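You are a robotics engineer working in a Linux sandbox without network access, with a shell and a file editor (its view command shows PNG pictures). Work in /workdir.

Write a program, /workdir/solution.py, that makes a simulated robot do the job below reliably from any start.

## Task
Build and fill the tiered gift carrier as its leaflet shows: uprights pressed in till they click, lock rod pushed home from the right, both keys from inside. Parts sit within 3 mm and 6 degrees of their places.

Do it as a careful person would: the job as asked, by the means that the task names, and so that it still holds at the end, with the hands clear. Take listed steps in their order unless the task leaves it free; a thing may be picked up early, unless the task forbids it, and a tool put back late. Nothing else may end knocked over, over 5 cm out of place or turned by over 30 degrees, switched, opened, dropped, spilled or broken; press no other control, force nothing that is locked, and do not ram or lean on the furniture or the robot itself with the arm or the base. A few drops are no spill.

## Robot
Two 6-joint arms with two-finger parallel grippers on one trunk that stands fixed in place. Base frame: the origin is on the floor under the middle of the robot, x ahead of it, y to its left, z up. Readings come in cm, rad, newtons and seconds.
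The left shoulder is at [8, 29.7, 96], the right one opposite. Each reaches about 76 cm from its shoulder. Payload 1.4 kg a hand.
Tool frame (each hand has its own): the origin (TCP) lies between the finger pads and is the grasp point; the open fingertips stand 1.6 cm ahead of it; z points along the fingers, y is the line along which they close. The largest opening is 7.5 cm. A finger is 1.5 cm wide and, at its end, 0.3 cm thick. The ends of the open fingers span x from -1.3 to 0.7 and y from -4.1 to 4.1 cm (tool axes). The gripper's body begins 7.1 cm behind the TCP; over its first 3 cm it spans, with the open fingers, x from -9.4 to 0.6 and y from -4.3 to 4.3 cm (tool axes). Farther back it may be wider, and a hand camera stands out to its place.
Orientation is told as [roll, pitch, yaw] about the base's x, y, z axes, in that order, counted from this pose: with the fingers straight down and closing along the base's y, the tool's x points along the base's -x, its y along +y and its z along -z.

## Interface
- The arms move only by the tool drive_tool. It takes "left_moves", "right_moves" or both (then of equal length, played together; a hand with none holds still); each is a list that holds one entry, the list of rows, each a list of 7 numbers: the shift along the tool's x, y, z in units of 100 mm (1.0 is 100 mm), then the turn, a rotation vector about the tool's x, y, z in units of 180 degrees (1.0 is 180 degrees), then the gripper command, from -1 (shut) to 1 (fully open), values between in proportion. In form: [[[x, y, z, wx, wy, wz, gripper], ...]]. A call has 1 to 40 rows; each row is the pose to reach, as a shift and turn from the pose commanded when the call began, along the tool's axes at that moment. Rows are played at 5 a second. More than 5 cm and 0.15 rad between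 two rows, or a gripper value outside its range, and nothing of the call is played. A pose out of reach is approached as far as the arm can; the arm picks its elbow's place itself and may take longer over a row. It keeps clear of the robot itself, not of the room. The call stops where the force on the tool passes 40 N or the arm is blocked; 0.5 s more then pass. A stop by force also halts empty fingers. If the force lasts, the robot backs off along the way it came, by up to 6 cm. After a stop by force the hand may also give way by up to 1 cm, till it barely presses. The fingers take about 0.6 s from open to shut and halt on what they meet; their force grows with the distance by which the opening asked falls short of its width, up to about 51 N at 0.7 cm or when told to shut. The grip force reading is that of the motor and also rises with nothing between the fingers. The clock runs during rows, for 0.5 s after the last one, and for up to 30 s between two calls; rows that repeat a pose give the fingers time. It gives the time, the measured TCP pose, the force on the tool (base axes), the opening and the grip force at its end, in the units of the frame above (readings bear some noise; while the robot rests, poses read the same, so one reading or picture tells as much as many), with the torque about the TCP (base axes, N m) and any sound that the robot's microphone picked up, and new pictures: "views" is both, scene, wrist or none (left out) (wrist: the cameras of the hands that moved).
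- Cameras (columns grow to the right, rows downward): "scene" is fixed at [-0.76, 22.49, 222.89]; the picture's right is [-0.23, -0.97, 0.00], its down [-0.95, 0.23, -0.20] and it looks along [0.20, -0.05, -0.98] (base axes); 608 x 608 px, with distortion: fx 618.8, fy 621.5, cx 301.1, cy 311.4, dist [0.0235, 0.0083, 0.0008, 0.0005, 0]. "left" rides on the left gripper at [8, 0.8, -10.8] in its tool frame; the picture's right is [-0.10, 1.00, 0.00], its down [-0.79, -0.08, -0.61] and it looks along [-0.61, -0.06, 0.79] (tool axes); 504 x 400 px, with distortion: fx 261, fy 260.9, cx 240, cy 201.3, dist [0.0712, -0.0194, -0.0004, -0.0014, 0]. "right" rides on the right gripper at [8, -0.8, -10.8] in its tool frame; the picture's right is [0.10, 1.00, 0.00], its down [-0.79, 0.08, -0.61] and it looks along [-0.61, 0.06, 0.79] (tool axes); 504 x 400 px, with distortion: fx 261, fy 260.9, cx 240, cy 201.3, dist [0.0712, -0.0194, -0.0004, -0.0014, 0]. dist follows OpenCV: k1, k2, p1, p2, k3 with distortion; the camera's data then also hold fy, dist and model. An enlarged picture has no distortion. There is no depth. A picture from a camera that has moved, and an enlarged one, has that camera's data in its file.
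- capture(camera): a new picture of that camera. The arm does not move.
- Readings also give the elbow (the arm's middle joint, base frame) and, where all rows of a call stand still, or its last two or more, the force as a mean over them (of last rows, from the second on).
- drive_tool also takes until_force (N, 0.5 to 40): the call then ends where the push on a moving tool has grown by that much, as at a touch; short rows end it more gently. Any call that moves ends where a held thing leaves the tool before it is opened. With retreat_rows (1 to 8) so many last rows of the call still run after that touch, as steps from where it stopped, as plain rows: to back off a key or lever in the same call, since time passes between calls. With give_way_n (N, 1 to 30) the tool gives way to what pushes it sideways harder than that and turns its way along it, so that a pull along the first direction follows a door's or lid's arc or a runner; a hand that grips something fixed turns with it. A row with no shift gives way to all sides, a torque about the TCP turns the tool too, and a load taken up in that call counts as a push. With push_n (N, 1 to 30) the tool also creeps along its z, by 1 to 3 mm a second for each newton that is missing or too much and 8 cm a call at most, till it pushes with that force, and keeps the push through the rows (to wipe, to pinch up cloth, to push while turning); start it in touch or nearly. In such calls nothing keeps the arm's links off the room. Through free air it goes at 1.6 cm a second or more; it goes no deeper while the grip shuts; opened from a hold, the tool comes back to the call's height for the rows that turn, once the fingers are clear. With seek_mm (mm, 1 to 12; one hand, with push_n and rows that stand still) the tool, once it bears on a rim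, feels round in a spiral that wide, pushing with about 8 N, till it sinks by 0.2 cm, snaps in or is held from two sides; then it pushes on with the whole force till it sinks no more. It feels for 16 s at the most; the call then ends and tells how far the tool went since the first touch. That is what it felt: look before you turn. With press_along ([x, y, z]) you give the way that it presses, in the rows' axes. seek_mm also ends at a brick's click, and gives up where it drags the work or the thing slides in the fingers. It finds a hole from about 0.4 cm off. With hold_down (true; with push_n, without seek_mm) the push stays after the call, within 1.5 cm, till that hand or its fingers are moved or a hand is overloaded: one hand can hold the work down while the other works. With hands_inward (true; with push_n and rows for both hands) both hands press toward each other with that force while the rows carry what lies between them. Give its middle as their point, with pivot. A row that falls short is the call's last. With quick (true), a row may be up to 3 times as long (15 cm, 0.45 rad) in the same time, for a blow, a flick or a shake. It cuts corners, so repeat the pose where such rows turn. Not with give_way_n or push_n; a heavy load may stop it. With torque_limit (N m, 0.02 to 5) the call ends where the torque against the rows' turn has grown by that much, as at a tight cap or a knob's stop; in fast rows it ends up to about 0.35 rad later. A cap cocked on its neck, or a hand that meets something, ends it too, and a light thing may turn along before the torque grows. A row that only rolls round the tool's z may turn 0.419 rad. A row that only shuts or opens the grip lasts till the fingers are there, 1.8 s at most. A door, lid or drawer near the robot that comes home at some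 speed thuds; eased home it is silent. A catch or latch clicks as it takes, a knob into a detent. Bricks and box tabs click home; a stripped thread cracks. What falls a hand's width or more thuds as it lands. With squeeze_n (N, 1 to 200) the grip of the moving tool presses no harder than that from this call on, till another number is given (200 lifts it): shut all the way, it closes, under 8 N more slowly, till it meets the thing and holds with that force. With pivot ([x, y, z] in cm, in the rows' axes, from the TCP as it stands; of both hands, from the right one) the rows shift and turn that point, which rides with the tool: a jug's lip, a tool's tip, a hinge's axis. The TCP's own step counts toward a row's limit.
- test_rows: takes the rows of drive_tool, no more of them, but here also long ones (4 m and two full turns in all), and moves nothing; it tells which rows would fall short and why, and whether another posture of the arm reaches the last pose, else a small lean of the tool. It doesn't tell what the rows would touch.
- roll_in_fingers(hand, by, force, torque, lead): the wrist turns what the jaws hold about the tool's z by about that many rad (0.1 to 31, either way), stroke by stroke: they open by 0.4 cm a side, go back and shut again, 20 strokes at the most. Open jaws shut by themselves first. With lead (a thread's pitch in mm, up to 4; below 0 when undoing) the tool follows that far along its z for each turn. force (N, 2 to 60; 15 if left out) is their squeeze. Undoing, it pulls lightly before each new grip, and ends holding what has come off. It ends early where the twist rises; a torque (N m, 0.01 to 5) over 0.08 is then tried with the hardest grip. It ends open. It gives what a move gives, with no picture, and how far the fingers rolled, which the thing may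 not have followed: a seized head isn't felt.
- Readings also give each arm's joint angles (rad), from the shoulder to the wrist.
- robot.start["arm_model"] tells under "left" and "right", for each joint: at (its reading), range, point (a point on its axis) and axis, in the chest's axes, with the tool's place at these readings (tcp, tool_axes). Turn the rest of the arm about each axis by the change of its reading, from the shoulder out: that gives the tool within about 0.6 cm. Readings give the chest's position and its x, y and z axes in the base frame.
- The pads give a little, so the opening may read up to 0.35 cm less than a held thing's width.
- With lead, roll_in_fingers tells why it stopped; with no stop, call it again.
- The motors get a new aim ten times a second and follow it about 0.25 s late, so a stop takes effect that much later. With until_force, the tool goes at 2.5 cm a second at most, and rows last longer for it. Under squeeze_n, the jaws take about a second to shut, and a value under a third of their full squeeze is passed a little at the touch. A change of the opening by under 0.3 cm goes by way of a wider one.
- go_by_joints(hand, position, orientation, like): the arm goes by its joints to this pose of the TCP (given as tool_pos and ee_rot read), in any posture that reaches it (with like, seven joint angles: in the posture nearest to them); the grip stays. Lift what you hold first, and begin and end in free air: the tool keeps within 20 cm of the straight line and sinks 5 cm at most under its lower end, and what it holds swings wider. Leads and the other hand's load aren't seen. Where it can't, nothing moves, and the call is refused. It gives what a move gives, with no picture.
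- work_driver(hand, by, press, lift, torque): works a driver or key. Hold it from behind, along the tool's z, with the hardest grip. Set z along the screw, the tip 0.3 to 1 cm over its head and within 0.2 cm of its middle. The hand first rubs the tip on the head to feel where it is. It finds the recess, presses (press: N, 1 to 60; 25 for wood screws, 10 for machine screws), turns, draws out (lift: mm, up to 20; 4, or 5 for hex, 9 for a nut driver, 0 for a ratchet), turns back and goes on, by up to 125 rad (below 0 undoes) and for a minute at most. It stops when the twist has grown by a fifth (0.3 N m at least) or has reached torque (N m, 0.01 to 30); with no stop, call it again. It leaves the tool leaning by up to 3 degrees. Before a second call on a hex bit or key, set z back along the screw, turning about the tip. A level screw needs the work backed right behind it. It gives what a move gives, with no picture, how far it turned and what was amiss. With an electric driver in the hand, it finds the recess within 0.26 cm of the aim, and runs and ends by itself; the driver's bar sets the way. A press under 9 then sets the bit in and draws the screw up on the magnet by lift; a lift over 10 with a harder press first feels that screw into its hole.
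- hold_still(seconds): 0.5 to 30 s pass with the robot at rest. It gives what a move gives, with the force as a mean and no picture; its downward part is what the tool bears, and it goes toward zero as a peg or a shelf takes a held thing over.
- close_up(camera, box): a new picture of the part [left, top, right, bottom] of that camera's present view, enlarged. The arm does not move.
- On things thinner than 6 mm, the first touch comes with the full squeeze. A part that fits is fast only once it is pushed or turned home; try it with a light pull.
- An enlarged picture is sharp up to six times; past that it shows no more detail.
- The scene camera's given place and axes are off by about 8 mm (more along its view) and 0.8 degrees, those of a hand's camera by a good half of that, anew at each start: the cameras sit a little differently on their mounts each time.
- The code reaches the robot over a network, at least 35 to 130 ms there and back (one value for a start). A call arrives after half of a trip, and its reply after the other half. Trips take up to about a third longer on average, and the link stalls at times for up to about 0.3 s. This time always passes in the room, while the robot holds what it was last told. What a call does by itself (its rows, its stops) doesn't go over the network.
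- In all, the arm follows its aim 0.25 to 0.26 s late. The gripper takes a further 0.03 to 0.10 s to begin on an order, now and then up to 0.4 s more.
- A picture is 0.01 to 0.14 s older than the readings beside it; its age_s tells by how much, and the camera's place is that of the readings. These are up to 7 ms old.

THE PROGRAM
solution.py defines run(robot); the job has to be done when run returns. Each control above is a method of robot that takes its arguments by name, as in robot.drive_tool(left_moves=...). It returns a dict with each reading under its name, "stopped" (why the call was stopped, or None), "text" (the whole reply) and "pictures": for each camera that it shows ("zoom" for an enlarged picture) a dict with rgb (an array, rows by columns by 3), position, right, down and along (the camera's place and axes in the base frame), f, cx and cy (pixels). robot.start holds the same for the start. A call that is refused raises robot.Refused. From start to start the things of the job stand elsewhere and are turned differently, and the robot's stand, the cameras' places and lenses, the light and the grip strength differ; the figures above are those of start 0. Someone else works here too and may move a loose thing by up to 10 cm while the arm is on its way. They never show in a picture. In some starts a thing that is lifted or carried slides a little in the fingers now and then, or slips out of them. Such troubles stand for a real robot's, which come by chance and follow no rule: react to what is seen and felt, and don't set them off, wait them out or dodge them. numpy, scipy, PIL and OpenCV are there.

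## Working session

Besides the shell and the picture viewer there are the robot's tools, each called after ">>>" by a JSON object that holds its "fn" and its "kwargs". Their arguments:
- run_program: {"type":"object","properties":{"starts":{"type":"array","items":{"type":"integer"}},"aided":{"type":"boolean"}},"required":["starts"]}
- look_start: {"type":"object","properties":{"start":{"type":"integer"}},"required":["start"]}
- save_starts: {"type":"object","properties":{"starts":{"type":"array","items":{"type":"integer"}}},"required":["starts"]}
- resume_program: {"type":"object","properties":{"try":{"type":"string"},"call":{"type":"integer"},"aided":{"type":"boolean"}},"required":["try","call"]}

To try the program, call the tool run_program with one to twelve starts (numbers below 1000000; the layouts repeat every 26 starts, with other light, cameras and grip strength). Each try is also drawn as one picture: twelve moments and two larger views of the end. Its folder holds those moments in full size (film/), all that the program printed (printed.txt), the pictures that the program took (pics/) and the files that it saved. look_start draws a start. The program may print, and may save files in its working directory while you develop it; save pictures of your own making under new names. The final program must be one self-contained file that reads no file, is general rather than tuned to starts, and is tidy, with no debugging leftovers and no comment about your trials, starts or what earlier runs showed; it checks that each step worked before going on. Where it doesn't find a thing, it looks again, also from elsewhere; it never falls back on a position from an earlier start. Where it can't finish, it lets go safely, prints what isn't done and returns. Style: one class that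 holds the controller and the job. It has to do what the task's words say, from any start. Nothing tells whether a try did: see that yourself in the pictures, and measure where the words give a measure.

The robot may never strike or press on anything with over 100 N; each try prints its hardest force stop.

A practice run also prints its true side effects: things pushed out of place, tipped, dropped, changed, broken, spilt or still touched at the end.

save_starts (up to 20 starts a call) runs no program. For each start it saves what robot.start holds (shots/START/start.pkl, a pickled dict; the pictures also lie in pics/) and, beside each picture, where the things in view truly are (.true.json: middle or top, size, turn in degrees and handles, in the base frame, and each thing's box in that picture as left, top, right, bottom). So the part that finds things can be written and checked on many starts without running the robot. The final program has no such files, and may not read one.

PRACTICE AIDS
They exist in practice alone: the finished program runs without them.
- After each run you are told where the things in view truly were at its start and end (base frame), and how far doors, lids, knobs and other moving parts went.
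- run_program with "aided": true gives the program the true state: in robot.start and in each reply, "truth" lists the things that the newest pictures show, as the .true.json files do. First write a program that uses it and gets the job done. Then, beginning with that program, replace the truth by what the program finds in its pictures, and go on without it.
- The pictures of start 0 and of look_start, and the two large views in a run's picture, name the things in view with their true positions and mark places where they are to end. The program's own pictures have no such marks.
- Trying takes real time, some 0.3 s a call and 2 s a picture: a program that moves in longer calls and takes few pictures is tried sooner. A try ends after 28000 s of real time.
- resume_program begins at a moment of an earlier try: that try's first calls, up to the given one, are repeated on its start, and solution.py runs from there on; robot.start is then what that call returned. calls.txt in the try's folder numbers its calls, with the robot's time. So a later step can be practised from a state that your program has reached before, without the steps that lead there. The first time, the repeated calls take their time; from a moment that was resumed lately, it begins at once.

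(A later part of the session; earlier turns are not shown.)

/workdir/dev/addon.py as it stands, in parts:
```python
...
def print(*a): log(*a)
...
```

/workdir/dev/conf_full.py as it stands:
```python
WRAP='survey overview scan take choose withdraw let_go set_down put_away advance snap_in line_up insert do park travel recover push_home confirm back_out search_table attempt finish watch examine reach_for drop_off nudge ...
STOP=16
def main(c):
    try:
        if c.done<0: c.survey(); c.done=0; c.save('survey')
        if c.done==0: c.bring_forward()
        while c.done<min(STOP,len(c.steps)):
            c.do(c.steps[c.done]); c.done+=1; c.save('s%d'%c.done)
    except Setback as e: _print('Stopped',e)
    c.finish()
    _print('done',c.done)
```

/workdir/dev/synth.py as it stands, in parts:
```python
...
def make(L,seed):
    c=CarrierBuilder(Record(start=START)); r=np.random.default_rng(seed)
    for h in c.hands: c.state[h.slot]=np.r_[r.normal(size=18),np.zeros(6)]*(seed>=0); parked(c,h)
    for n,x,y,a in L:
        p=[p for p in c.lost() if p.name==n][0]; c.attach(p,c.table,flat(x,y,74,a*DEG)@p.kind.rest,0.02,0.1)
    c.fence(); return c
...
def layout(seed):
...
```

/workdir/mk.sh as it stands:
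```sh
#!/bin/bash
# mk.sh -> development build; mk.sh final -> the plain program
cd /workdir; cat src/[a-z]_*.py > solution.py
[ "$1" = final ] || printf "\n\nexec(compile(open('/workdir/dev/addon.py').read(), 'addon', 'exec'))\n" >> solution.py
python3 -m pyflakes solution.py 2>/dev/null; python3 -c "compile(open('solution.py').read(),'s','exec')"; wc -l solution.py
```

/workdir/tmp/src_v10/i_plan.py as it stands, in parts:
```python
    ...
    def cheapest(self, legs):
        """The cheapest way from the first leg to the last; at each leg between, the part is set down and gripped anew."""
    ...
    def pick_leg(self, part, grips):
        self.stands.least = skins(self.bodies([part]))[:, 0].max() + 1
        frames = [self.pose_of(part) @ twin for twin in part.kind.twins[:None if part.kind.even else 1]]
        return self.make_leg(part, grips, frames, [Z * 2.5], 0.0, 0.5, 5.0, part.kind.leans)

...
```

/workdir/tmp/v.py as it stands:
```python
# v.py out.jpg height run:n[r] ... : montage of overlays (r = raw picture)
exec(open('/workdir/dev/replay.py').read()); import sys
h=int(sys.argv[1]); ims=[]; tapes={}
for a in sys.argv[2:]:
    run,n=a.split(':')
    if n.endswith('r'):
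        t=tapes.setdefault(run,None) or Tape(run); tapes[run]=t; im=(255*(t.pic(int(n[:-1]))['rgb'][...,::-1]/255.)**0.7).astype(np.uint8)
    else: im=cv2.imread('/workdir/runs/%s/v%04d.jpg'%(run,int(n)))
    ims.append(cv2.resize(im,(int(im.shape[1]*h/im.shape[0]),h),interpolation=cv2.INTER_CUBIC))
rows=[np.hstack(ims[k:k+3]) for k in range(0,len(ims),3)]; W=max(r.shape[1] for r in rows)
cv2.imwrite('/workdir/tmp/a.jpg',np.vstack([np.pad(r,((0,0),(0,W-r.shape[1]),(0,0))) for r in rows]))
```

View /workdir/tmp/a.jpg

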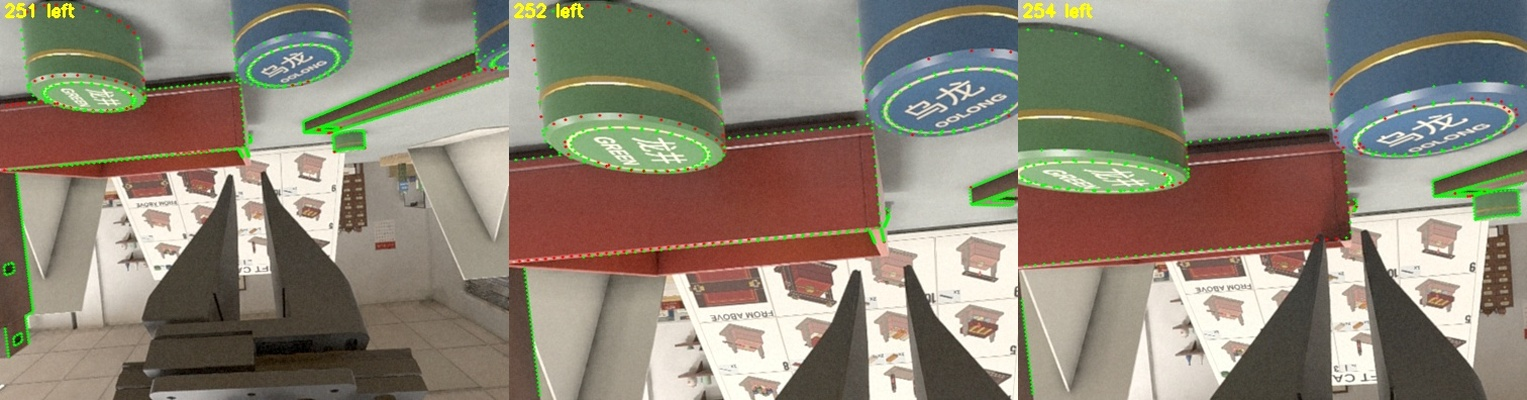

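```bash
cd /workdir && cp dev/conf_full.py dev/conf.py && ./mk.sh && cat dev/synth.py | head -60
```

```text
2220 solution.py
# synthetic layouts for the planner
import sys
exec(open('/workdir/dev/full.py').read())
LAY={}
for k in range(13):
    T=json.load(open(sorted(glob.glob('/workdir/shots/%d/pics/*scene*.true.json'%k))[0])); T=T if isinstance(T,list) else T['things']
    LAY[k]=[(from_truth(t)[0],*t['centre'][:2],t['yaw']) for t in T if from_truth(t)]
N='base round slotted tin tin tin tin finger finger finger lid rod bar key key upright upright'.split()
for k,v in {13:'48.3 4.1 -95 48.2 25.5 -91 48 -18.1 -95 46.1 37.6 0 56 50.2 0 53.8 42.2 0 38.9 43.5 0 54.1 -48.4 -87 48.8 -37.6 103 37.9 -40.2 -111 63.1 28.2 -89 66 -16.1 -84 62.8 7.8 96 33.4 -29.1 -82 46.7 -31.7 -108 35.5 13.2 -87',
 14:'41.2 5 -92 37.3 29.7 -94 40.4 -15.8 -91 28.1 43.8 0 41.5 47 0 53.4 50.6 0 53.7 42.4 0 34.5 -45.6 109 50.4 -19.2 -177 50 -45.8 -44 52.1 27.4 -89 54.7 -23.9 -88 55.2 3.2 -84 25.7 -25.8 -110 46.2 -33.3 -24 25.5 16.1 -88 26.8 -8.5 -97',
 15:'39.7 3.1 -81 38 25.5 -90 36.9 -18.4 -91 51.5 42.3 0 32.4 48.1 0 41.9 38.6 0 54 50.6 0 35.4 -42.7 -122 48.4 -40.5 -131 46.4 -23.5 -175 53.3 26 -95 57.6 -14.5 -90 52.5 5.2 -93 27.1 -33.5 121 26.2 -26.8 121 25.5 12.3 -91',
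 16:'38.9 5.9 -89 38.7 34.4 -92 38 -14.5 -90 48.4 53.9 0 26.1 41.7 0 58.9 50.6 0 40.1 50 0 47.9 -37.8 -89 44.3 -26 92 29.5 -31.2 73 54.9 30.4 -89 53.5 -19.7 -94 51.3 8.1 -86 23.7 -14.9 -82 25.5 -21.8 109 26.6 21.3 -90 27.6 -0.2 -92',
 17:'48.9 -2.8 -91 48.5 20.6 -96 51 -24.6 -91 47.8 34.7 0 66.5 32.4 0 59.6 37.3 0 39.1 44 0 38.6 -36.4 128 48.8 -48.4 -54 61.8 -47.4 -120 63 20.5 -90 64.6 -29.7 -99 64.7 -1.5 -83 49.6 -41 23 46.7 -36.6 -37 34.8 6.7 -92 35.5 -14.5 -90',
 18:'55 8.5 -87 53.5 31 -87 54.8 -14.5 116 42.8 32.4 0 41.5 40.5 0 41.6 50.3 0 70.5 54 0 49.1 -29.4 -108 44.5 -38.6 -45 60.2 -37.1 172 68.4 31.4 -93 68.5 -13.3 -88 68.1 10.2 -81 40.8 -19.8 87 40.2 -28.9 -64 42 16.7 -91 42 -4 -90'}.items():
    LAY[k]=[(n,*r) for n,r in zip(N,np.array(v.split(),float).reshape(-1,3))]
LAY[15].append(('upright',26.5,-6.5,-90)); LAY[4].append(('tin',28.7,47.6,0))
START=pickle.load(open('/workdir/shots/0/start.pkl','rb'))
def put(c,h,T):
    h.reading=h.aim=c.reading_for(h,T); h.angles=joint_angles(h.arm,h.reading); h.errors=error_twists(h.arm,h.angles)
def parked(c,h): put(c,h,flat(6,55*h.side,100,90*DEG*h.side)@pose(rotation=DOWN))
def make(L,seed):
    c=CarrierBuilder(Record(start=START)); r=np.random.default_rng(seed)
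    for h in c.hands: c.state[h.slot]=np.r_[r.normal(size=18),np.zeros(6)]*(seed>=0); parked(c,h)
    for n,x,y,a in L:
        p=[p for p in c.lost() if p.name==n][0]; c.attach(p,c.table,flat(x,y,74,a*DEG)@p.kind.rest,0.02,0.1)
    c.fence(); return c
XR=eval(os.environ.get('XR','38.3,56'))
def layout(seed):
    r=np.random.default_rng(seed); K=all_kinds(); src=LAY[r.integers(len(LAY))]; b=[e for e in src if e[0]=='base'][0]
    bx,by=r.uniform(*XR),r.uniform(-11,14); out=[]; B=[]
    def add(n,f,gap=0.8):
        for k in range(400):
            x,y,a=f(k); F=flat(x,y,74,a*DEG)@K[n].rest
            if not B or gap_between([(K[n].shape,F)],B)>gap*(k<300) and apply(F,K[n].shape.hull)[:,0].min()>bx-18: break
        out.append((n,x,y,a)); B.append((K[n].shape,F))
    add('base',lambda k:(bx,by,r.uniform(-102,-78)))
    add('upright',lambda k:(bx+r.uniform(-15.7,-11.3),by+r.uniform(9,17),r.uniform(-102,-78)))
    add('upright',lambda k:(bx+r.uniform(-15.7,-11.3),by-r.uniform(6,14),r.uniform(-102,-78)))
    for n,x,y,a in sorted([e for e in src if e[0] not in('base','upright')],key=lambda e:-K[e[0]].shape.radius):
        small=n in('finger','key','tin')
        add(n,lambda k:(x-b[1]+bx+r.normal()*(1+small+k/60),y-b[2]+by+r.normal()*(1+small+k/60),r.uniform(-180,180) if small else a+r.normal()*4))
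    return out
def plan_all(c,upto=16,routes=False):
    out=[]
    for part in c.known() if upto>13 else []:
        if c.middle(part)[0]>c.middle(c.base)[0]+8:
            try: p=c.foresight(part)
            except Setback: out.append('NOSPOT'); continue
            if p: out.append('F:%s%.0f/%.1f'%(part.name,p.cost,p.grip.width)); c.attach(part,c.table,p.goal,0.02,0.1)
    for st in c.steps[:upto]:
        for number in range(3):
            try: p=c.choose(st,number==0)
            except Setback as e: out.append('NONE:'+st.kind); part=[q for q in c.known() if q.name==st.kind and not any(o.part is q for o in c.steps)][0]; break
            part=p.part; out.append('%s%.0f%s'%(p.hand.name[0],p.cost,'S'*(not p.path)))
            if routes:
                h=p.hand
                try:
                    h.opening=h.asked=min(7.5,p.grip.width+1); tag='reach'; c.route(h,joint_angles(h.arm,p.pick@pose(-5*Z)))
                    T=shifted(p.pick,2.5*Z); put(c,h,T); keep=part.parent,c.pose_of(part); c.attach(part,h,T@inverse(p.grip.tool),0.1,1); h.load=part; h.opening=h.asked=p.grip.width; tag='carry'
                    c.route(h,joint_angles(h.arm,c.tool_for(h,shifted(p.goal,2.5*Z) if (not p.path) else c.site(st)@p.path[0])))
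```

```bash
cd /workdir && (OMP_NUM_THREADS=1 timeout 560 python3 dev/synth.py run 100 110 16 r > tmp/s1.txt 2>&1 & OMP_NUM_THREADS=1 timeout 560 python3 dev/synth.py run 110 120 16 r > tmp/s2.txt 2>&1; wait); cat tmp/s1.txt tmp/s2.txt | cut -c1-220
```

```text
100 [  49   -4 -101] r4S r1 r3 l5 l1 l1 l1 l1 r0 r3 r5 r1 l0 r7S r1 r6S r0 r4 r1 95s
101 [ 45   9 -88] l1 r2 l1 l1 l1 l1 l1 l0 r3 r3 r1 l0 r7S r1 l3 r5S l1 r2 88s
102 [ 49  10 -95] r4S r1 l4S r1 l1 l1 l1 l1 l2 r0 r3 r6S l3 r2 l0 r8S r0 r7S r1 r5S l2 l2 92s
103 [ 42  -6 -81] r1 r1 l0 l1 l1 l1 l1 r1 r2 r3 r1 l0 r8S r0 r2 r2 r2 95s
104 [ 51  -6 -99] r1 r1 l5 l2 l1 l1 l1 r0 r3 r3 r1 l1 r11S r1 l7S r1 r5 r1 86s
105 [ 56  -9 -90] r1 r1 l5 l4 l3 l2 l2 r1 r3 r3 r1 l4S r1 NONE:rod NONE:bar r4 r7S r4 65s
110 [ 47   7 -90] l1 r1 l0 l1 l1 l1 l1 r0 r3 r3 r1 l0 r6 l2 l2 r2 86s
111 [ 41   2 -86] l2 r1 l0 l1 l1 l1 l1 r0 r2 r3 r0 l0 r1 l0 r1 r2 78s
112 [  53    9 -102] r1 l4S r1 l5 l1 l1 l1 l2 r1 r5 r5 r3 l0 r11S r0 l11S l4S r1 l4 r6S r2 98s
113 [ 41  -7 -87] r1 r1 l0 l1 l1 l1 l1 r0 r2 r3 r0 l0 r6S r0 l1 r1 r2 87s
114 [ 41   0 -85] l1 r1 l0 l1 l1 l1 l1 r0 r2 r3 r0 l0 r1 l0 r2 r6 93s
115 [ 49   3 -82] l1 r1 l0 l1 l1 l1 l1 r0 r3 r3 r1 l0 r8S r0 l7S l0 r4 r2 71s
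```

```bash
cd /workdir && sed -n '60,$p' dev/synth.py; cat > tmp/s105.py <<'E'
import sys; sys.argv=['x','none']
exec(open('/workdir/dev/synth.py').read())
L=layout(105); print([(n,round(x),round(y),round(a)) for n,x,y,a in L if n in('base','rod','bar','lid')])
c=make(L,105)
for p in c.parts:
    if p.name in('rod','bar'):
        now=c.pick_leg(p,p.kind.grips); print(p.name,np.isfinite(now.cost).sum((1,2))); e=c.cheapest([now,now]); print(e and e.cost)
E
OMP_NUM_THREADS=1 python3 tmp/s105.py
```

```text
                    c.route(h,joint_angles(h.arm,c.tool_for(h,shifted(p.goal,2.5*Z) if (not p.path) else c.site(st)@p.path[0])))
                except Setback as e: out[-1]+='!'+tag
                h.load=None; parked(c,h)
            if not (not p.path): break
            c.attach(part,c.table,p.goal,0.02,0.1)
        st.part,st.seat,st.done=part,st.place,True; c.attach(part,c.base,c.pose_of(c.base)@st.place,0.03,0.2)
    return ' '.join(out)
if __name__=='__main__' and sys.argv[1:2]==['run']:
    for seed in range(int(sys.argv[2]),int(sys.argv[3])):
        L=layout(seed); t=time.time(); print(seed,np.round(L[0][1:]).astype(int),plan_all(make(L,seed),int(sys.argv[4]),len(sys.argv)>5),'%.0fs'%(time.time()-t),flush=True)
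[('base', 56, -9, -90), ('bar', 72, -10, -83), ('rod', 71, -36, -80), ('lid', 72, 14, -98)]
rod [0 0]
None
bar [ 0 15]
3.935551207141831
```

>>> {"fn": "run_program", "kwargs": {"starts": [23,24,25,71,68,28,30,31]}}

```text
start 23: the program ran to its end; ended at 1413 s after 844 calls; force stops 0; side effects: none; picture: runs/039_start23/film.png
truly, at the start (base frame, cm): carrier base middle [37.8, -8.1, 75.2], turned -89.0 degrees; round-welled tray middle [38.0, 15.5, 76.2], turned -90.0 degrees; slotted tray middle [42.1, -30.3, 76.2], turned -104.0 degrees; little tea tin middle [47.1, 28.7, 75.3], turned -86.0 degrees; little tea tin middle [27.4, 21.9, 75.3], turned -119.0 degrees; little tea tin middle [34.8, 33.4, 75.3], turned -169.0 degrees; little tea tin middle [56.7, 39.2, 75.3], turned 174.0 degrees; wrapped tea finger middle [28.4, -49.0, 75.1], turned 0.0 degrees; wrapped tea finger middle [41.8, -46.7, 75.1], turned 9.0 degrees; wrapped tea finger middle [53.8, -47.4, 75.1], turned 73.0 degrees; carrier lid middle [52.7, 14.7, 75.7], turned -90.0 degrees; lock rod middle [56.6, -32.5, 74.5], turned -94.0 degrees; carrier handle bar middle [54.1, -6.0, 74.6], turned -78.0 degrees; brass handle key middle [26.9, -37.9, 74.8], turned -84.0 degrees; brass handle key middle [31.5, -36.0, 74.8], turned -75.0 degrees; carrier upright middle [24.7, 5.0, 74.6], turned -94.0 degrees
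truly, at the end (base frame, cm): carrier base middle [37.8, -8.4, 75.2], turned -89.0 degrees; round-welled tray middle [37.8, -8.4, 78.1], turned -89.0 degrees; slotted tray middle [37.8, -8.3, 82.0], turned -89.0 degrees; little tea tin middle [40.3, -4.8, 78.1], turned -64.0 degrees; little tea tin middle [35.1, -4.9, 78.1], turned -20.0 degrees; little tea tin middle [40.4, -11.9, 78.1], turned -124.0 degrees; little tea tin middle [35.2, -11.9, 78.1], turned 180.0 degrees; carrier lid middle [37.7, -8.3, 85.3], turned -89.0 degrees; lock rod middle [37.8, -9.0, 85.8], turned -89.0 degrees; carrier handle bar middle [37.8, -8.4, 91.2], turned -89.0 degrees; brass handle key middle [38.0, -16.9, 92.6], turned -88.0 degrees; brass handle key middle [37.7, 0.1, 92.6], turned 88.0 degrees; carrier upright middle [37.9, -17.0, 84.0], turned 91.0 degrees; carrier upright middle [37.6, 0.3, 84.0], turned 91.0 degrees
done 16

start 24: the program ran to its end; ended at 1399 s after 858 calls; force stops 0; side effects: none; picture: runs/039_start24/film.png
truly, at the start (base frame, cm): carrier base middle [46.6, 6.4, 75.2], turned -84.0 degrees; round-welled tray middle [43.5, 30.1, 76.2], turned -92.0 degrees; slotted tray middle [46.1, -15.9, 76.2], turned 7.0 degrees; little tea tin middle [61.0, 48.2, 75.3], turned 87.0 degrees; little tea tin middle [43.2, 46.4, 75.3], turned -156.0 degrees; little tea tin middle [34.0, 53.5, 75.3], turned -125.0 degrees; little tea tin middle [31.8, 39.9, 75.3], turned -42.0 degrees; wrapped tea finger middle [42.2, -32.6, 75.1], turned -56.0 degrees; wrapped tea finger middle [51.2, -38.4, 75.1], turned -1.0 degrees; wrapped tea finger middle [60.0, -36.0, 75.1], turned 24.0 degrees; carrier lid middle [60.2, 30.7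, 75.7], turned -87.0 degrees; lock rod middle [62.0, -16.8, 74.5], turned -88.0 degrees; carrier handle bar middle [58.6, 9.1, 74.6], turned -89.0 degrees; brass handle key middle [31.8, -27.8, 74.8], turned 28.0 degrees; brass handle key middle [34.0, -32.9, 74.8], turned -81.0 degrees; carrier upright middle [31.2, 17.5, 74.6], turned -85.0 degrees
truly, at the end (base frame, cm): carrier base middle [46.4, 7.1, 75.2], turned -82.0 degrees; round-welled tray middle [46.4, 7.0, 78.1], turned 98.0 degrees; slotted tray middle [46.4, 7.0, 82.0], turned 97.0 degrees; little tea tin middle [43.4, 10.3, 78.1], turned 166.0 degrees; little tea tin middle [49.5, 3.8, 78.1], turned -152.0 degrees; little tea tin middle [48.5, 10.9, 78.1], turned -111.0 degrees; carrier lid middle [46.4, 7.0, 85.3], turned -82.0 degrees; lock rod middle [46.4, 6.4, 85.8], turned -82.0 degrees; carrier handle bar middle [46.4, 7.1, 91.2], turned -82.0 degrees; brass handle key middle [45.2, 15.5, 92.6], turned 100.0 degrees; brass handle key middle [47.5, -1.3, 92.6], turned -80.0 degrees; carrier upright middle [45.2, 15.7, 84.0], turned -83.0 degrees; carrier upright middle [47.6, -1.5, 84.0], turned 97.0 degrees
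done 16

start 25: the program ran to its end; ended at 1449 s after 861 calls; force stops 0; side effects: none; picture: runs/039_start25/film.png
truly, at the start (base frame, cm): carrier base middle [44.9, 14.1, 75.2], turned -81.0 degrees; round-welled tray middle [42.6, 36.2, 76.2], turned -85.0 degrees; slotted tray middle [42.4, -13.8, 76.2], turned -88.0 degrees; little tea tin middle [43.4, 49.5, 75.3], turned -69.0 degrees; little tea tin middle [62.1, 58.4, 75.3], turned 151.0 degrees; little tea tin middle [40.3, 58.0, 75.3], turned 58.0 degrees; little tea tin middle [51.7, 50.2, 75.3], turned 50.0 degrees; wrapped tea finger middle [45.5, -32.0, 75.1], turned 78.0 degrees; wrapped tea finger middle [39.8, -25.4, 75.1], turned 92.0 degrees; wrapped tea finger middle [56.3, -32.0, 75.1], turned -67.0 degrees; carrier lid middle [58.7, 36.0, 75.7], turned -86.0 degrees; lock rod middle [57.4, -13.0, 74.5], turned -89.0 degrees; carrier handle bar middle [59.2, 11.6, 74.6], turned -88.0 degrees; brass handle key middle [30.8, -12.9, 74.8], turned 49.0 degrees; brass handle key middle [31.2, -19.6, 74.8], turned 83.0 degrees; carrier upright middle [31.6, 26.1, 74.6], turned -89.0 degrees
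truly, at the end (base frame, cm): carrier base middle [44.9, 14.0, 75.2], turned -81.0 degrees; round-welled tray middle [44.9, 14.1, 78.1], turned 99.0 degrees; slotted tray middle [44.9, 14.0, 82.0], turned -81.0 degrees; little tea tin middle [46.8, 18.1, 78.1], turned -137.0 degrees; little tea tin middle [41.8, 17.2, 78.1], turned 126.0 degrees; little tea tin middle [48.1, 10.9, 78.1], turned 3.0 degrees; little tea tin middle [42.8, 10.2, 78.1], turned 51.0 degrees; wrapped tea finger middle [44.2, 18.5, 81.8], turned -81.0 degrees; carrier lid middle [44.9, 14.0, 85.3], turned -81.0 degrees; lock rod middle [45.1, 13.4, 85.8], turned -81.0 degrees; carrier handle bar middle [44.9, 14.1, 91.2], turned -81.0 degrees; brass handle key middle [43.6, 22.5, 92.6], turned 99.0 degrees; brass handle key middle [46.2, 5.7, 92.6], turned -80.0 degrees; carrier upright middle [43.5, 22.6, 84.0], turned -81.0 degrees; carrier upright middle [46.2, 5.4, 84.0], turned 98.0 degrees
done 16

start 71: the program ran to its end; ended at 1688 s after 1019 calls; force stops 0; side effects: none; picture: runs/039_start71/film.png
truly, at the start (base frame, cm): carrier base middle [44.0, 9.2, 75.2], turned -83.0 degrees; round-welled tray middle [43.0, 30.5, 76.2], turned -90.0 degrees; slotted tray middle [44.4, -13.7, 76.2], turned 3.0 degrees; little tea tin middle [46.8, 44.5, 75.3], turned -167.0 degrees; little tea tin middle [36.5, 47.2, 75.3], turned -145.0 degrees; little tea tin middle [52.1, 51.7, 75.3], turned 49.0 degrees; little tea tin middle [61.3, 50.6, 75.3], turned 165.0 degrees; wrapped tea finger middle [42.4, -34.3, 75.1], turned 0.0 degrees; wrapped tea finger middle [56.6, -38.9, 75.1], turned -67.0 degrees; wrapped tea finger middle [52.6, -26.4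, 75.1], turned 88.0 degrees; carrier lid middle [59.2, 33.0, 75.7], turned -95.0 degrees; lock rod middle [61.4, -17.5, 74.5], turned -93.0 degrees; carrier handle bar middle [59.4, 7.6, 74.6], turned -82.0 degrees; brass handle key middle [34.7, -25.4, 74.8], turned 42.0 degrees; brass handle key middle [42.7, -24.8, 74.8], turned 160.0 degrees; carrier upright middle [31.2, 19.2, 74.6], turned -83.0 degrees
truly, at the end (base frame, cm): carrier base middle [43.9, 9.3, 75.2], turned -83.0 degrees; round-welled tray middle [44.0, 9.2, 78.1], turned 97.0 degrees; slotted tray middle [43.9, 9.2, 82.0], turned 97.0 degrees; little tea tin middle [46.1, 13.1, 78.1], turned 134.0 degrees; little tea tin middle [47.0, 6.0, 78.1], turned 130.0 degrees; little tea tin middle [41.0, 12.4, 78.1], turned 7.0 degrees; carrier lid middle [43.9, 9.2, 85.3], turned -83.0 degrees; lock rod middle [44.0, 8.6, 85.8], turned -83.0 degrees; carrier handle bar middle [43.9, 9.2, 91.2], turned -83.0 degrees; brass handle key middle [43.0, 17.7, 92.6], turned 94.0 degrees; brass handle key middle [45.0, 0.8, 92.6], turned -83.0 degrees; carrier upright middle [42.9, 17.9, 84.0], turned -84.0 degrees; carrier upright middle [44.9, 0.6, 84.0], turned 97.0 degrees
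done 16

start 68: the program ran to its end; ended at 1592 s after 928 calls; force stops 0; side effects: none; picture: runs/039_start68/film.png
truly, at the start (base frame, cm): carrier base middle [38.9, 5.9, 75.2], turned -89.0 degrees; round-welled tray middle [38.7, 34.4, 76.2], turned -92.0 degrees; slotted tray middle [38.0, -14.5, 76.2], turned -90.0 degrees; little tea tin middle [48.4, 53.9, 75.3], turned 104.0 degrees; little tea tin middle [26.1, 41.7, 75.3], turned -13.0 degrees; little tea tin middle [58.9, 50.5, 75.3], turned -71.0 degrees; little tea tin middle [40.1, 50.0, 75.3], turned -138.0 degrees; wrapped tea finger middle [47.9, -37.8, 75.1], turned -89.0 degrees; wrapped tea finger middle [44.3, -26.0, 75.1], turned 92.0 degrees; wrapped tea finger middle [29.5, -31.2, 75.1], turned 73.0 degrees; carrier lid middle [54.9, 30.3, 75.7], turned -89.0 degrees; lock rod middle [53.5, -19.7, 74.5], turned -94.0 degrees; carrier handle bar middle [51.3, 8.1, 74.6], turned -86.0 degrees; brass handle key middle [23.7, -14.9, 74.8], turned -82.0 degrees; brass handle key middle [25.5, -21.8, 74.8], turned 109.0 degrees; carrier upright middle [26.6, 21.3, 74.6], turned -90.0 degrees
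truly, at the end (base frame, cm): carrier base middle [39.0, 6.1, 75.2], turned -89.0 degrees; round-welled tray middle [39.0, 6.1, 78.1], turned 92.0 degrees; slotted tray middle [39.0, 6.1, 82.0], turned -88.0 degrees; little tea tin middle [36.5, 2.6, 78.1], turned 95.0 degrees; little tea tin middle [41.7, 2.7, 78.1], turned -64.0 degrees; little tea tin middle [36.3, 9.6, 78.1], turned -79.0 degrees; little tea tin middle [41.5, 9.9, 78.1], turned -29.0 degrees; carrier lid middle [39.0, 6.1, 85.3], turned -88.0 degrees; lock rod middle [39.0, 5.5, 85.8], turned -88.0 degrees; carrier handle bar middle [39.0, 6.1, 91.2], turned -89.0 degrees; brass handle key middle [39.3, -2.4, 92.6], turned -89.0 degrees; brass handle key middle [38.8, 14.5, 92.6], turned 88.0 degrees; carrier upright middle [38.8, 14.8, 84.0], turned -88.0 degrees; carrier upright middle [39.2, -2.6, 84.0], turned 91.0 degrees
done 16

start 28: the program ran to its end; ended at 1412 s after 906 calls; force stops 0; side effects: none; picture: runs/039_start28/film.png
truly, at the start (base frame, cm): carrier base middle [38.6, 13.7, 75.2], turned -96.0 degrees; round-welled tray middle [38.0, 35.5, 76.2], turned -90.0 degrees; slotted tray middle [38.6, -10.0, 76.2], turned -93.0 degrees; little tea tin middle [26.3, 60.0, 75.3], turned -155.0 degrees; little tea tin middle [38.7, 49.6, 75.3], turned 65.0 degrees; little tea tin middle [50.7, 54.1, 75.3], turned 5.0 degrees; little tea tin middle [34.2, 60.5, 75.3], turned 57.0 degrees; wrapped tea finger middle [28.7, -34.2, 75.1], turned 101.0 degrees; wrapped tea finger middle [48.5, -5.1, 75.1], turned 6.0 degrees; wrapped tea finger middle [40.6, -26.5, 75.1], turned -108.0 degrees; carrier lid middle [52.6, 38.2, 75.7], turned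 -93.0 degrees; lock rod middle [55.4, -8.8, 74.5], turned -89.0 degrees; carrier handle bar middle [52.1, 15.4, 74.6], turned -104.0 degrees; brass handle key middle [27.2, -14.0, 74.8], turned 1.0 degrees; brass handle key middle [25.5, -21.8, 74.8], turned -24.0 degrees; carrier upright middle [26.2, 29.1, 74.6], turned -98.0 degrees
truly, at the end (base frame, cm): carrier base middle [38.6, 13.7, 75.2], turned -96.0 degrees; round-welled tray middle [38.7, 13.8, 78.1], turned -96.0 degrees; slotted tray middle [38.7, 13.8, 82.0], turned -96.0 degrees; little tea tin middle [41.6, 16.9, 78.1], turned 117.0 degrees; little tea tin middle [40.8, 10.0, 78.1], turned -16.0 degrees; little tea tin middle [35.7, 10.5, 78.1], turned -52.0 degrees; wrapped tea finger middle [38.7, 13.8, 81.8], turned 84.0 degrees; carrier lid middle [38.7, 13.7, 85.3], turned -96.0 degrees; lock rod middle [38.5, 13.1, 85.8], turned -96.0 degrees; carrier handle bar middle [38.6, 13.7, 91.2], turned 84.0 degrees; brass handle key middle [39.5, 22.2, 92.6], turned 81.0 degrees; brass handle key middle [37.6, 5.2, 92.6], turned -94.0 degrees; carrier upright middle [39.5, 22.4, 84.0], turned -96.0 degrees; carrier upright middle [37.6, 5.1, 84.0], turned 84.0 degrees
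done 16

start 30: the program ran to its end; ended at 1429 s after 900 calls; force stops 0; side effects: none; picture: runs/039_start30/film.png
truly, at the start (base frame, cm): carrier base middle [39.0, -1.0, 75.2], turned -96.0 degrees; round-welled tray middle [38.1, 22.0, 76.2], turned -85.0 degrees; slotted tray middle [37.9, -27.7, 76.2], turned -83.0 degrees; little tea tin middle [26.5, 36.2, 75.3], turned -44.0 degrees; little tea tin middle [28.7, 47.6, 75.3], turned 47.0 degrees; little tea tin middle [50.4, 33.1, 75.3], turned -32.0 degrees; little tea tin middle [43.0, 36.5, 75.3], turned 28.0 degrees; wrapped tea finger middle [48.9, -39.2, 75.1], turned 3.0 degrees; wrapped tea finger middle [35.4, -52.1, 75.1], turned -126.0 degrees; wrapped tea finger middle [53.5, -49.8, 75.1], turned 154.0 degrees; carrier lid middle [53.0, 20.5, 75.7], turned -90.0 degrees; lock rod middle [55.9, -27.8, 74.5], turned -84.0 degrees; carrier handle bar middle [53.2, -2.4, 74.6], turned -85.0 degrees; brass handle key middle [24.8, -24.2, 74.8], turned 4.0 degrees; brass handle key middle [35.6, -41.1, 74.8], turned -133.0 degrees; carrier upright middle [26.3, 11.1, 74.6], turned -102.0 degrees
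truly, at the end (base frame, cm): carrier base middle [39.1, -0.9, 75.2], turned -95.0 degrees; round-welled tray middle [39.2, -0.8, 78.1], turned -95.0 degrees; slotted tray middle [39.1, -0.8, 82.0], turned 85.0 degrees; little tea tin middle [37.0, 2.9, 78.1], turned -35.0 degrees; little tea tin middle [36.2, -4.1, 78.1], turned -36.0 degrees; carrier lid middle [39.2, -0.9, 85.3], turned -95.0 degrees; lock rod middle [39.0, -1.5, 85.8], turned -95.0 degrees; carrier handle bar middle [39.1, -0.9, 91.2], turned -95.0 degrees; brass handle key middle [38.4, -9.4, 92.6], turned -95.0 degrees; brass handle key middle [39.9, 7.6, 92.6], turned 85.0 degrees; carrier upright middle [38.3, -9.5, 84.0], turned 85.0 degrees; carrier upright middle [39.9, 7.8, 84.0], turned 86.0 degrees; long top board middle [30.0, 81.0, 74.6], turned -90.0 degrees
done 16

start 31: the program ran to its end; ended at 1907 s after 1029 calls; force stops 0; side effects: none; picture: runs/039_start31/film.png
truly, at the start (base frame, cm): carrier base middle [40.0, 3.9, 75.2], turned -79.0 degrees; round-welled tray middle [38.0, 25.5, 76.2], turned -90.0 degrees; slotted tray middle [41.5, -21.3, 76.2], turned 85.0 degrees; little tea tin middle [38.8, 47.3, 75.3], turned -37.0 degrees; little tea tin middle [30.3, 45.7, 75.3], turned -9.0 degrees; little tea tin middle [35.0, 38.4, 75.3], turned -71.0 degrees; little tea tin middle [46.3, 50.9, 75.3], turned -24.0 degrees; wrapped tea finger middle [34.8, -44.0, 75.1], turned -73.0 degrees; wrapped tea finger middle [46.5, -36.8, 75.1], turned -40.0 degrees; wrapped tea finger middle [28.2, -37.1, 75.1], turned 90.0 degrees; carrier lid middle [54.9, 26.5, 75.7], turned -93.0 degrees; lock rod middle [55.8, -22.1, 74.5], turned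 -79.0 degrees; carrier handle bar middle [55.2, 4.7, 74.6], turned -87.0 degrees; brass handle key middle [38.6, -33.9, 74.8], turned -173.0 degrees; brass handle key middle [24.9, -46.1, 74.8], turned -153.0 degrees; carrier upright middle [24.8, 14.8, 74.6], turned -89.0 degrees
truly, at the end (base frame, cm): carrier base middle [40.1, 4.0, 75.2], turned -79.0 degrees; round-welled tray middle [40.1, 4.0, 78.1], turned -79.0 degrees; slotted tray middle [40.1, 4.0, 82.0], turned 101.0 degrees; little tea tin middle [38.2, 0.0, 78.1], turned -53.0 degrees; little tea tin middle [36.8, 6.9, 78.1], turned -24.0 degrees; little tea tin middle [43.3, 1.0, 78.1], turned -36.0 degrees; little tea tin middle [42.0, 8.0, 78.1], turned -84.0 degrees; carrier lid middle [40.1, 3.9, 85.3], turned -79.0 degrees; lock rod middle [40.2, 3.4, 85.8], turned -80.0 degrees; carrier handle bar middle [40.1, 3.9, 91.2], turned -79.0 degrees; brass handle key middle [38.5, 12.3, 92.6], turned 101.0 degrees; brass handle key middle [41.8, -4.4, 92.6], turned -79.0 degrees; carrier upright middle [38.4, 12.5, 84.0], turned -79.0 degrees; carrier upright middle [41.7, -4.5, 84.0], turned 101.0 degrees
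done 16
```

```bash
cd /workdir; for r in runs/039_*; do echo == $r; grep -E "^[a-z].*: " $r/log.txt | cut -c1-110; grep -c RETHOUGHT $r/log.txt; grep "DONE" $r/log.txt | grep -E "finger|tin|key|rod" | sed -E 's/.*DONE //; s/(tea )?finger/f/; s/rise //; s/yaw //' | awk '{printf "%s; ", $0}' | cut -c1-520; echo; done; cp -r src tmp/src_v11
```

```text
== runs/039_start23
left tea finger: it does not sit in its place
9
back left tin [0.00 -0.03 0.09]0.11 0.0; back right tin [-0.06 -0.07 0.08]0.10 0.1; front left tin [0.01 -0.02 0.08]0.09 -0.2; front right tin [-0.02 -0.02 0.03]0.05 0.0; left f [0.03 -0.08 -0.02]0.11 -0.7; right f [-0.01 -0.00 -0.08]-0.02 -0.3; middle f [-0.08 0.11 0.03]0.07 0.4; lock rod [-0.00 -0.03 0.00]0.02 0.3; left key [0.08 0.04 -0.01]-0.01 -2.4; right key [-0.01 0.04 0.05]0.05 0.9; 

== runs/039_start24
7
back left tin [0.02 0.06 0.08]0.10 0.0; back right tin [0.04 0.01 0.05]0.09 0.1; front left tin [-0.04 0.02 0.04]0.05 0.0; front right tin [-0.05 0.05 0.00]0.03 -0.1; left f [0.01 -0.03 -0.08]0.02 0.3; right f [0.04 -0.06 0.03]0.07 0.0; middle f [0.04 0.01 -0.04]-0.02 0.2; lock rod [0.06 0.03 -0.04]-0.01 -0.2; left key [0.11 0.00 0.04]0.05 3.8; right key [-0.10 0.01 0.03]0.03 3.6; 

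== runs/039_start25
9
back left tin [-0.13 -0.04 0.05]0.05 0.0; back right tin [0.01 0.07 0.06]0.08 0.0; front left tin [0.08 -0.01 0.05]0.08 -0.0; front right tin [-0.04 0.07 -0.01]0.03 -0.1; left f [0.18 -0.03 0.13]0.21 0.7; right f [-0.14 0.10 0.16]0.29 -0.5; middle f [-0.03 0.19 -0.04]-0.04 0.2; lock rod [0.02 0.04 -0.03]-0.03 -0.2; left key [-0.04 0.05 0.01]0.01 -0.5; right key [-0.06 0.05 0.00]0.00 1.4; 

== runs/039_start28
round-welled tray: stopped in row 11 (left hand): the held thing left the tool; the commanded pose is now the 
right tea finger: stopped in row 1 (right hand): the held thing left the tool; the commanded pose is now the m
2
back left tin [0.11 -0.03 0.10]0.16 -0.1; back right tin [-0.06 -0.05 0.10]0.10 -0.1; front left tin [0.06 0.02 0.06]0.07 0.0; front right tin [0.04 0.03 0.09]0.10 0.1; left f [0.03 0.11 -0.03]0.03 0.0; right f [0.04 0.03 -0.04]0.05 0.0; middle f [-0.03 0.22 -0.19]-0.14 0.5; lock rod [0.08 -0.10 -0.04]-0.02 0.3; left key [0.06 0.01 0.03]0.04 -2.6; right key [-0.04 -0.02 -0.05]-0.05 1.9; 

== runs/039_start30
back right tin: it has been moved
7
back left tin [-0.03 0.07 0.11]0.12 -0.0; back right tin [-0.02 -0.02 0.05]0.10 0.1; front left tin [-0.00 0.11 0.05]0.11 0.2; front right tin [0.01 0.05 -0.02]0.04 -0.0; left f [0.03 -0.03 -0.03]0.05 0.0; right f [-0.08 0.08 0.00]0.04 -0.3; middle f [-0.08 -0.00 -0.02]0.01 -0.0; lock rod [0.07 -0.12 -0.03]-0.02 0.3; left key [0.02 0.02 0.03]0.03 -0.2; right key [0.02 0.06 -0.01]-0.01 0.6; 

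== runs/039_start31
back left tin: something has been moved
middle tea finger: something has been moved
lock rod: the jaws have not closed on it as they should
lock rod: the jaws have not closed on it as they should
lock rod: something has been moved
lock rod: the way is not free
lock rod: the arm does not reach
lock rod: the arm is held back
lock rod: stopped in row 11 (right hand): the held thing left the tool; the commanded pose is now the measured
10
back left tin [0.01 0.03 0.04]0.05 0.3; back right tin [-0.03 0.02 0.10]0.16 0.2; front left tin [0.12 -0.08 0.03]0.15 0.0; front right tin [-0.08 0.00 0.03]0.05 -0.1; left f [0.20 -0.10 0.20]0.35 1.5; right f [-0.03 -0.12 0.12]0.16 -0.0; middle f [-0.06 0.19 -0.10]-0.06 -0.2; lock rod [-0.01 0.03 0.01]0.05 -0.1; left key [-0.02 0.03 0.03]0.03 -0.9; right key [0.03 0.06 -0.01]-0.01 1.1; 

== runs/039_start68
right upright: stopped in row 13 (right hand): the held thing left the tool; the commanded pose is now the mea
front left tin: something has been moved
left tea finger: stopped in row 11 (right hand): the held thing left the tool; the commanded pose is now the m
9
back left tin [-0.16 0.04 0.15]0.16 -0.2; back right tin [-0.05 -0.01 0.05]0.06 0.1; front left tin [0.07 -0.06 0.05]0.08 0.0; front right tin [-0.04 -0.00 0.03]0.07 -0.2; left f [-0.04 -0.12 0.02]0.12 -0.0; right f [-0.01 -0.02 0.04]0.10 -0.0; middle f [-0.10 0.21 -0.18]-0.09 1.0; lock rod [0.04 -0.06 -0.01]0.00 0.4; left key [0.07 0.03 0.01]0.01 -3.2; right key [-0.01 0.04 0.01]0.01 0.8; 

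== runs/039_start71
left key: it does not go in
15
back left tin [0.02 -0.02 0.02]0.03 -0.0; back right tin [0.00 0.07 0.08]0.09 0.1; front left tin [0.04 -0.03 0.05]0.08 -0.0; front right tin [-0.04 0.12 0.01]0.05 -0.0; left f [0.23 -0.09 0.16]0.25 0.8; right f [-0.11 -0.05 0.17]0.22 -0.8; middle f [-0.08 0.07 -0.09]0.09 -0.6; lock rod [0.02 -0.06 -0.01]0.00 0.5; left key [0.02 -0.00 -0.00]0.00 -3.7; right key [-0.02 0.04 0.03]0.03 0.1; 
```

```bash
cd /workdir && n=$(grep -n ">do lock rod" runs/039_start31/log.txt | cut -d: -f1); tail -n +$n runs/039_start31/log.txt | grep -E "plan |SETBACK|rod:|>take|>set_down|>insert|squeeze|DONE|RETH|>put_away" | sed -E 's/ (base|upright|round|slotted|tin|finger|lid|key|bar):[^ ]+//g; s/ +/ /g' | uniq | cut -c1-150 | head -90
```

```text
 634 1275.7 1611 plan ('right', 'cost 4.78', 'staged', 'w', 1.45, 'z', '[0.03 0.42 -0.91]')
 634 1275.7 1611 >take rod
 643 1306.0 1630 see right f266 2.3s rod:0.81/89(4.0)
 643 1306.0 1630 see scene f1509 0.1s rod:1.00/79(0.4)
 644 1306.0 1637 see right f266 0.8s rod:0.81/89(0.3)
 646 1313.1 1639 see right f266 0.8s rod:0.69/96(0.7)
 646 1313.1 1640 see right f266 0.7s rod:0.69/96(0.7)
 653 1321.0 1644 mv r 1 cmd [0.00 0.00 0.00] got [-0.88 -0.18 -0.20] lead [0.69 0.23 -0.94] F [-2.6 -1.2 5.6] op 0.00/0.00 squeeze_n 
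 654 1322.0 1644 SETBACK the jaws have not closed on it as they should
lock rod: the jaws have not closed on it as they should
 664 1337.0 1659 see scene f1154 1.0s rod:1.00/23(3.4)
 664 1337.0 1660 see scene f1045 0.4s rod:1.00/11(0.3)
 664 1337.0 1671 plan ('right', 'cost 5.73', 'staged', 'w', 1.45, 'z', '[0.10 0.13 -0.99]')
 664 1337.0 1671 >take rod
 669 1358.7 1683 see right f266 0.8s rod:0.94/107(3.2)
 669 1358.7 1683 see scene f1509 0.1s rod:1.00/75(0.1)
 670 1358.7 1689 see right f338 0.5s rod:0.90/135(0.1)
 672 1363.8 1690 see right f321 0.3s rod:0.82/119(0.4)
 678 1369.7 1693 mv r 1 cmd [0.00 0.00 0.00] got [-0.09 0.01 -0.07] lead [-0.12 0.13 -0.80] F [ 0.2 -0.6 1.5] op 0.00/0.00 squeeze_n 
 679 1370.7 1693 SETBACK the jaws have not closed on it as they should
lock rod: the jaws have not closed on it as they should
 689 1385.2 1706 see scene f1154 0.4s rod:1.00/22(3.1)
 689 1385.2 1707 see scene f1045 0.2s rod:1.00/11(0.2)
 689 1385.2 1714 plan ('right', 'cost 6.95', 'staged', 'w', 1.45, 'z', '[0.06 -0.30 -0.95]')
 689 1385.2 1714 >take rod
 696 1414.1 1730 see right f266 1.1s rod:0.86/78(3.0)
 696 1414.1 1730 see scene f1509 0.1s rod:1.00/99(0.1)
 696 1414.1 1735 see right f266 0.1s rod:1.00/64(1.6)
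 696 1414.1 1735 SETBACK something has been moved
lock rod: something has been moved
 697 1420.5 1738 SETBACK the way is not free
lock rod: the way is not free
 701 1430.7 1744 SETBACK the arm does not reach
lock rod: the arm does not reach
 705 1442.6 1749 SETBACK the arm is held back
lock rod: the arm is held back
 710 1442.6 1756 see scene f1154 0.2s rod:0.83/45(0.5)
 710 1442.6 1756 see scene f1045 0.6s rod:0.62/10(0.0)
 710 1442.6 1760 plan ('right', 'cost 9.56', 'staged', 'w', 0.58, 'z', '[0.28 -0.37 -0.89]')
 710 1442.6 1760 >take rod
 716 1461.8 1770 see right f266 0.2s rod:1.00/131(4.1)
 716 1461.8 1770 see scene f1498 0.2s rod:0.83/109(0.0)
 717 1461.8 1771 see right f266 0.1s rod:1.00/131(0.1)
 719 1464.1 1772 see right f269 0.2s rod:1.00/118(0.2)
 725 1469.8 1775 mv r 1 cmd [0.00 0.00 0.00] got [0.21 0.10 0.06] lead [0.25 -0.45 -0.66] F [-0.9 -0.7 0.7] op 0.48/0.00 squeeze_n 
 727 1471.2 1777 see right f267 0.3s rod:1.00/76(1.4)
 727 1471.2 1777 >set_down right [34.48 -27.16 74.50]
 728 1476.7 1784 SETBACK stopped in row 11 (right hand): the held thing left the tool; the commanded pose is now the measured one
lock rod: stopped in row 11 (right hand): the held thing left the tool; the commanded pose is now the measured one
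 736 1487.4 1799 see scene f1154 0.1s rod:1.00/60(0.8)
 736 1487.4 1800 plan ('right', 'cost 3.00', '', 'w', 1.45, 'z', '[0.07 0.50 -0.87]')
 736 1487.4 1800 >take rod
 741 1504.6 1808 see right f266 0.1s rod:1.00/84(1.9)
 741 1504.6 1808 see scene f1480 0.1s rod:0.32/16(0.0)
 742 1504.6 1814 see right f474 0.4s rod:1.00/112(0.5)
 744 1510.2 1815 see right f394 0.3s rod:1.00/113(1.6)
 748 1514.6 1817 mv r 1 cmd [0.00 0.00 0.00] got [-0.03 0.01 0.01] lead [0.12 0.16 -0.34] F [ 0.7 -0.6 1.2] op 1.39/0.00 squeeze_n 
 750 1516.0 1819 see right f344 0.2s rod:1.00/111(4.6)
 750 1516.0 1819 >insert rod lock rod
 752 1520.9 1824 see right f346 0.3s rod:1.00/111(1.5)
 754 1522.1 1826 see scene f2959 0.8s rod:1.00/85(2.4)
 755 1522.1 1828 see right f304 0.1s rod:1.00/109(0.0)
 758 1524.8 1830 see scene f2983 0.2s rod:1.00/89(0.2)
 759 1524.8 1830 see right f299 0.1s rod:1.00/108(0.5)
 763 1527.8 1834 see scene f2983 0.7s rod:1.00/85(0.2)
 764 1527.8 1835 see right f298 0.3s rod:1.00/108(0.4)
 770 1534.3 1842 see scene f3045 1.1s rod:1.00/92(0.6)
 771 1534.3 1843 see right f300 0.4s rod:1.00/107(0.3)
 775 1538.2 1847 see scene f3033 0.8s rod:1.00/79(0.3)
 776 1538.2 1849 see right f298 0.4s rod:1.00/108(0.5)
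 783 1546.2 1856 see scene f3114 0.5s rod:1.00/79(1.2)
 784 1546.2 1858 see right f299 0.7s rod:1.00/54(1.2)
 788 1550.0 1862 see scene f3116 0.6s rod:1.00/71(0.3)
 789 1550.0 1863 see right f300 0.3s rod:0.95/68(0.4)
 793 1553.6 1867 see scene f3116 0.5s rod:1.00/63(0.1)
 794 1553.6 1869 see right f298 0.8s rod:1.00/75(0.5)
 805 1587.6 1886 see left f430 0.4s rod:1.00/110(2.3)
 805 1587.6 1887 see left f430 0.1s rod:1.00/110(0.3)
 806 1587.6 1888 see scene f1942 0.3s rod:1.00/108(0.4)
 806 1587.6 1888 see scene f1942 0.1s rod:1.00/107(0.0)
 819 1599.6 1895 see left f373 0.4s rod:1.00/98(0.8)
 819 1599.6 1895 see left f373 0.1s rod:1.00/98(0.1)
 820 1599.6 1897 see scene f1942 0.9s rod:1.00/108(0.6)
 820 1599.6 1897 see scene f1942 0.0s rod:1.00/107(0.0)
 824 1609.4 1903 see left f419 0.8s rod:1.00/118(3.0)
 824 1609.4 1904 see left f419 0.1s rod:1.00/116(0.6)
 825 1609.4 1905 see scene f1942 0.4s rod:1.00/145(0.4)
 825 1609.4 1905 see scene f1942 0.0s rod:1.00/145(0.1)
 825 1609.4 1905 DONE lock rod [-0.01 0.03 0.01]rise 0.05 yaw -0.1
 826 1612.2 1906 plan ('left', 'cost 1.07', '', 'w', 3.6, 'z', '[0.01 -0.74 -0.67]')
```

```bash
cd /workdir && python3 tmp/v.py 400 039_start31:643 039_start31:644 039_start31:646 039_start31:670 039_start31:672 039_start31:696; awk '$1>=696 && $1<=708' runs/039_start31/log.txt | grep -v " see " | cut -c1-250 | head -50
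```

```text
 696 1414.1 1735         SETBACK something has been moved
 696 1414.1 1735       SETBACK something has been moved
 696 1414.1 1735     SETBACK something has been moved
 696 1414.1 1735   >recover
 696 1414.1 1735     >withdraw right
 697 1420.5 1737       mv r 5 cmd [-0.33 1.14 3.82] got [1.05 1.87 3.88] lead [-1.54 -0.76 -0.23] F [-1.8 -0.7 -0.8] op 2.51/2.45   
 697 1420.5 1737     >overview
 697 1420.5 1737       >park left
 697 1420.5 1737       >park right
 697 1420.5 1737         >travel right [5.99 -55.00 100.00]
 697 1420.5 1738           SETBACK the way is not free
 697 1420.5 1738         SETBACK the way is not free
 697 1420.5 1738       SETBACK the way is not free
 697 1420.5 1738     SETBACK the way is not free
 697 1420.5 1738   >recover
 698 1422.5 1739     mv r 1 cmd [1.08 0.53 0.16] got [0.66 0.30 0.21] lead [-1.12 -0.53 -0.28] F [-2.7 -1.7 -0.6] op 2.51/2.45   
 698 1422.5 1739     >withdraw right
 699 1424.1 1740       mv r 5 cmd [-0.68 0.90 3.84] got [-1.01 0.81 3.61] lead [-1.51 -0.86 -0.21] F [ 1.3  0.1 -0.4] op 2.51/2.45   
 699 1424.1 1740     >overview
 699 1424.1 1740       >park left
 699 1424.1 1740       >park right
 699 1424.1 1740         >travel right [5.99 -55.00 100.00]
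 701 1430.7 1744           mv r 62 cmd [-44.45 -50.60 11.96] got [-2.09 -15.51 26.56] lead [0.00 0.00 0.00] F [-2.1 -1.1 -3. ] op 2.51/2.45   
 701 1430.7 1744           SETBACK the arm does not reach
 701 1430.7 1744         SETBACK the arm does not reach
 701 1430.7 1744       SETBACK the arm does not reach
 701 1430.7 1744     SETBACK the arm does not reach
 701 1430.7 1744   >recover
 701 1430.7 1744     >overview
 701 1430.7 1744       >park left
 701 1430.7 1744       >park right
 701 1430.7 1744         >travel right [5.99 -55.00 100.00]
 704 1441.8 1749           mv r 44 cmd [-43.87 -35.97 -14.82] got [-44.79 -36.23 -13.89] lead [0.92 0.26 -0.93] F [ 0.8 -0.6  0.5] op 2.51/2.45   
 705 1442.6 1749           mv r 1 cmd [-0.83 -0.23 0.84] got [-0.63 -0.18 0.92] lead [0.72 0.21 -1.01] F [ 0.7  0.1 -1. ] op 2.51/2.45   
 705 1442.6 1749           SETBACK the arm is held back
 705 1442.6 1749         SETBACK the arm is held back
 705 1442.6 1749       SETBACK the arm is held back
 705 1442.6 1749     SETBACK the arm is held back
 705 1442.6 1749   >recover
 705 1442.6 1749     >overview
 705 1442.6 1749       >park left
 705 1442.6 1749       >park right
```

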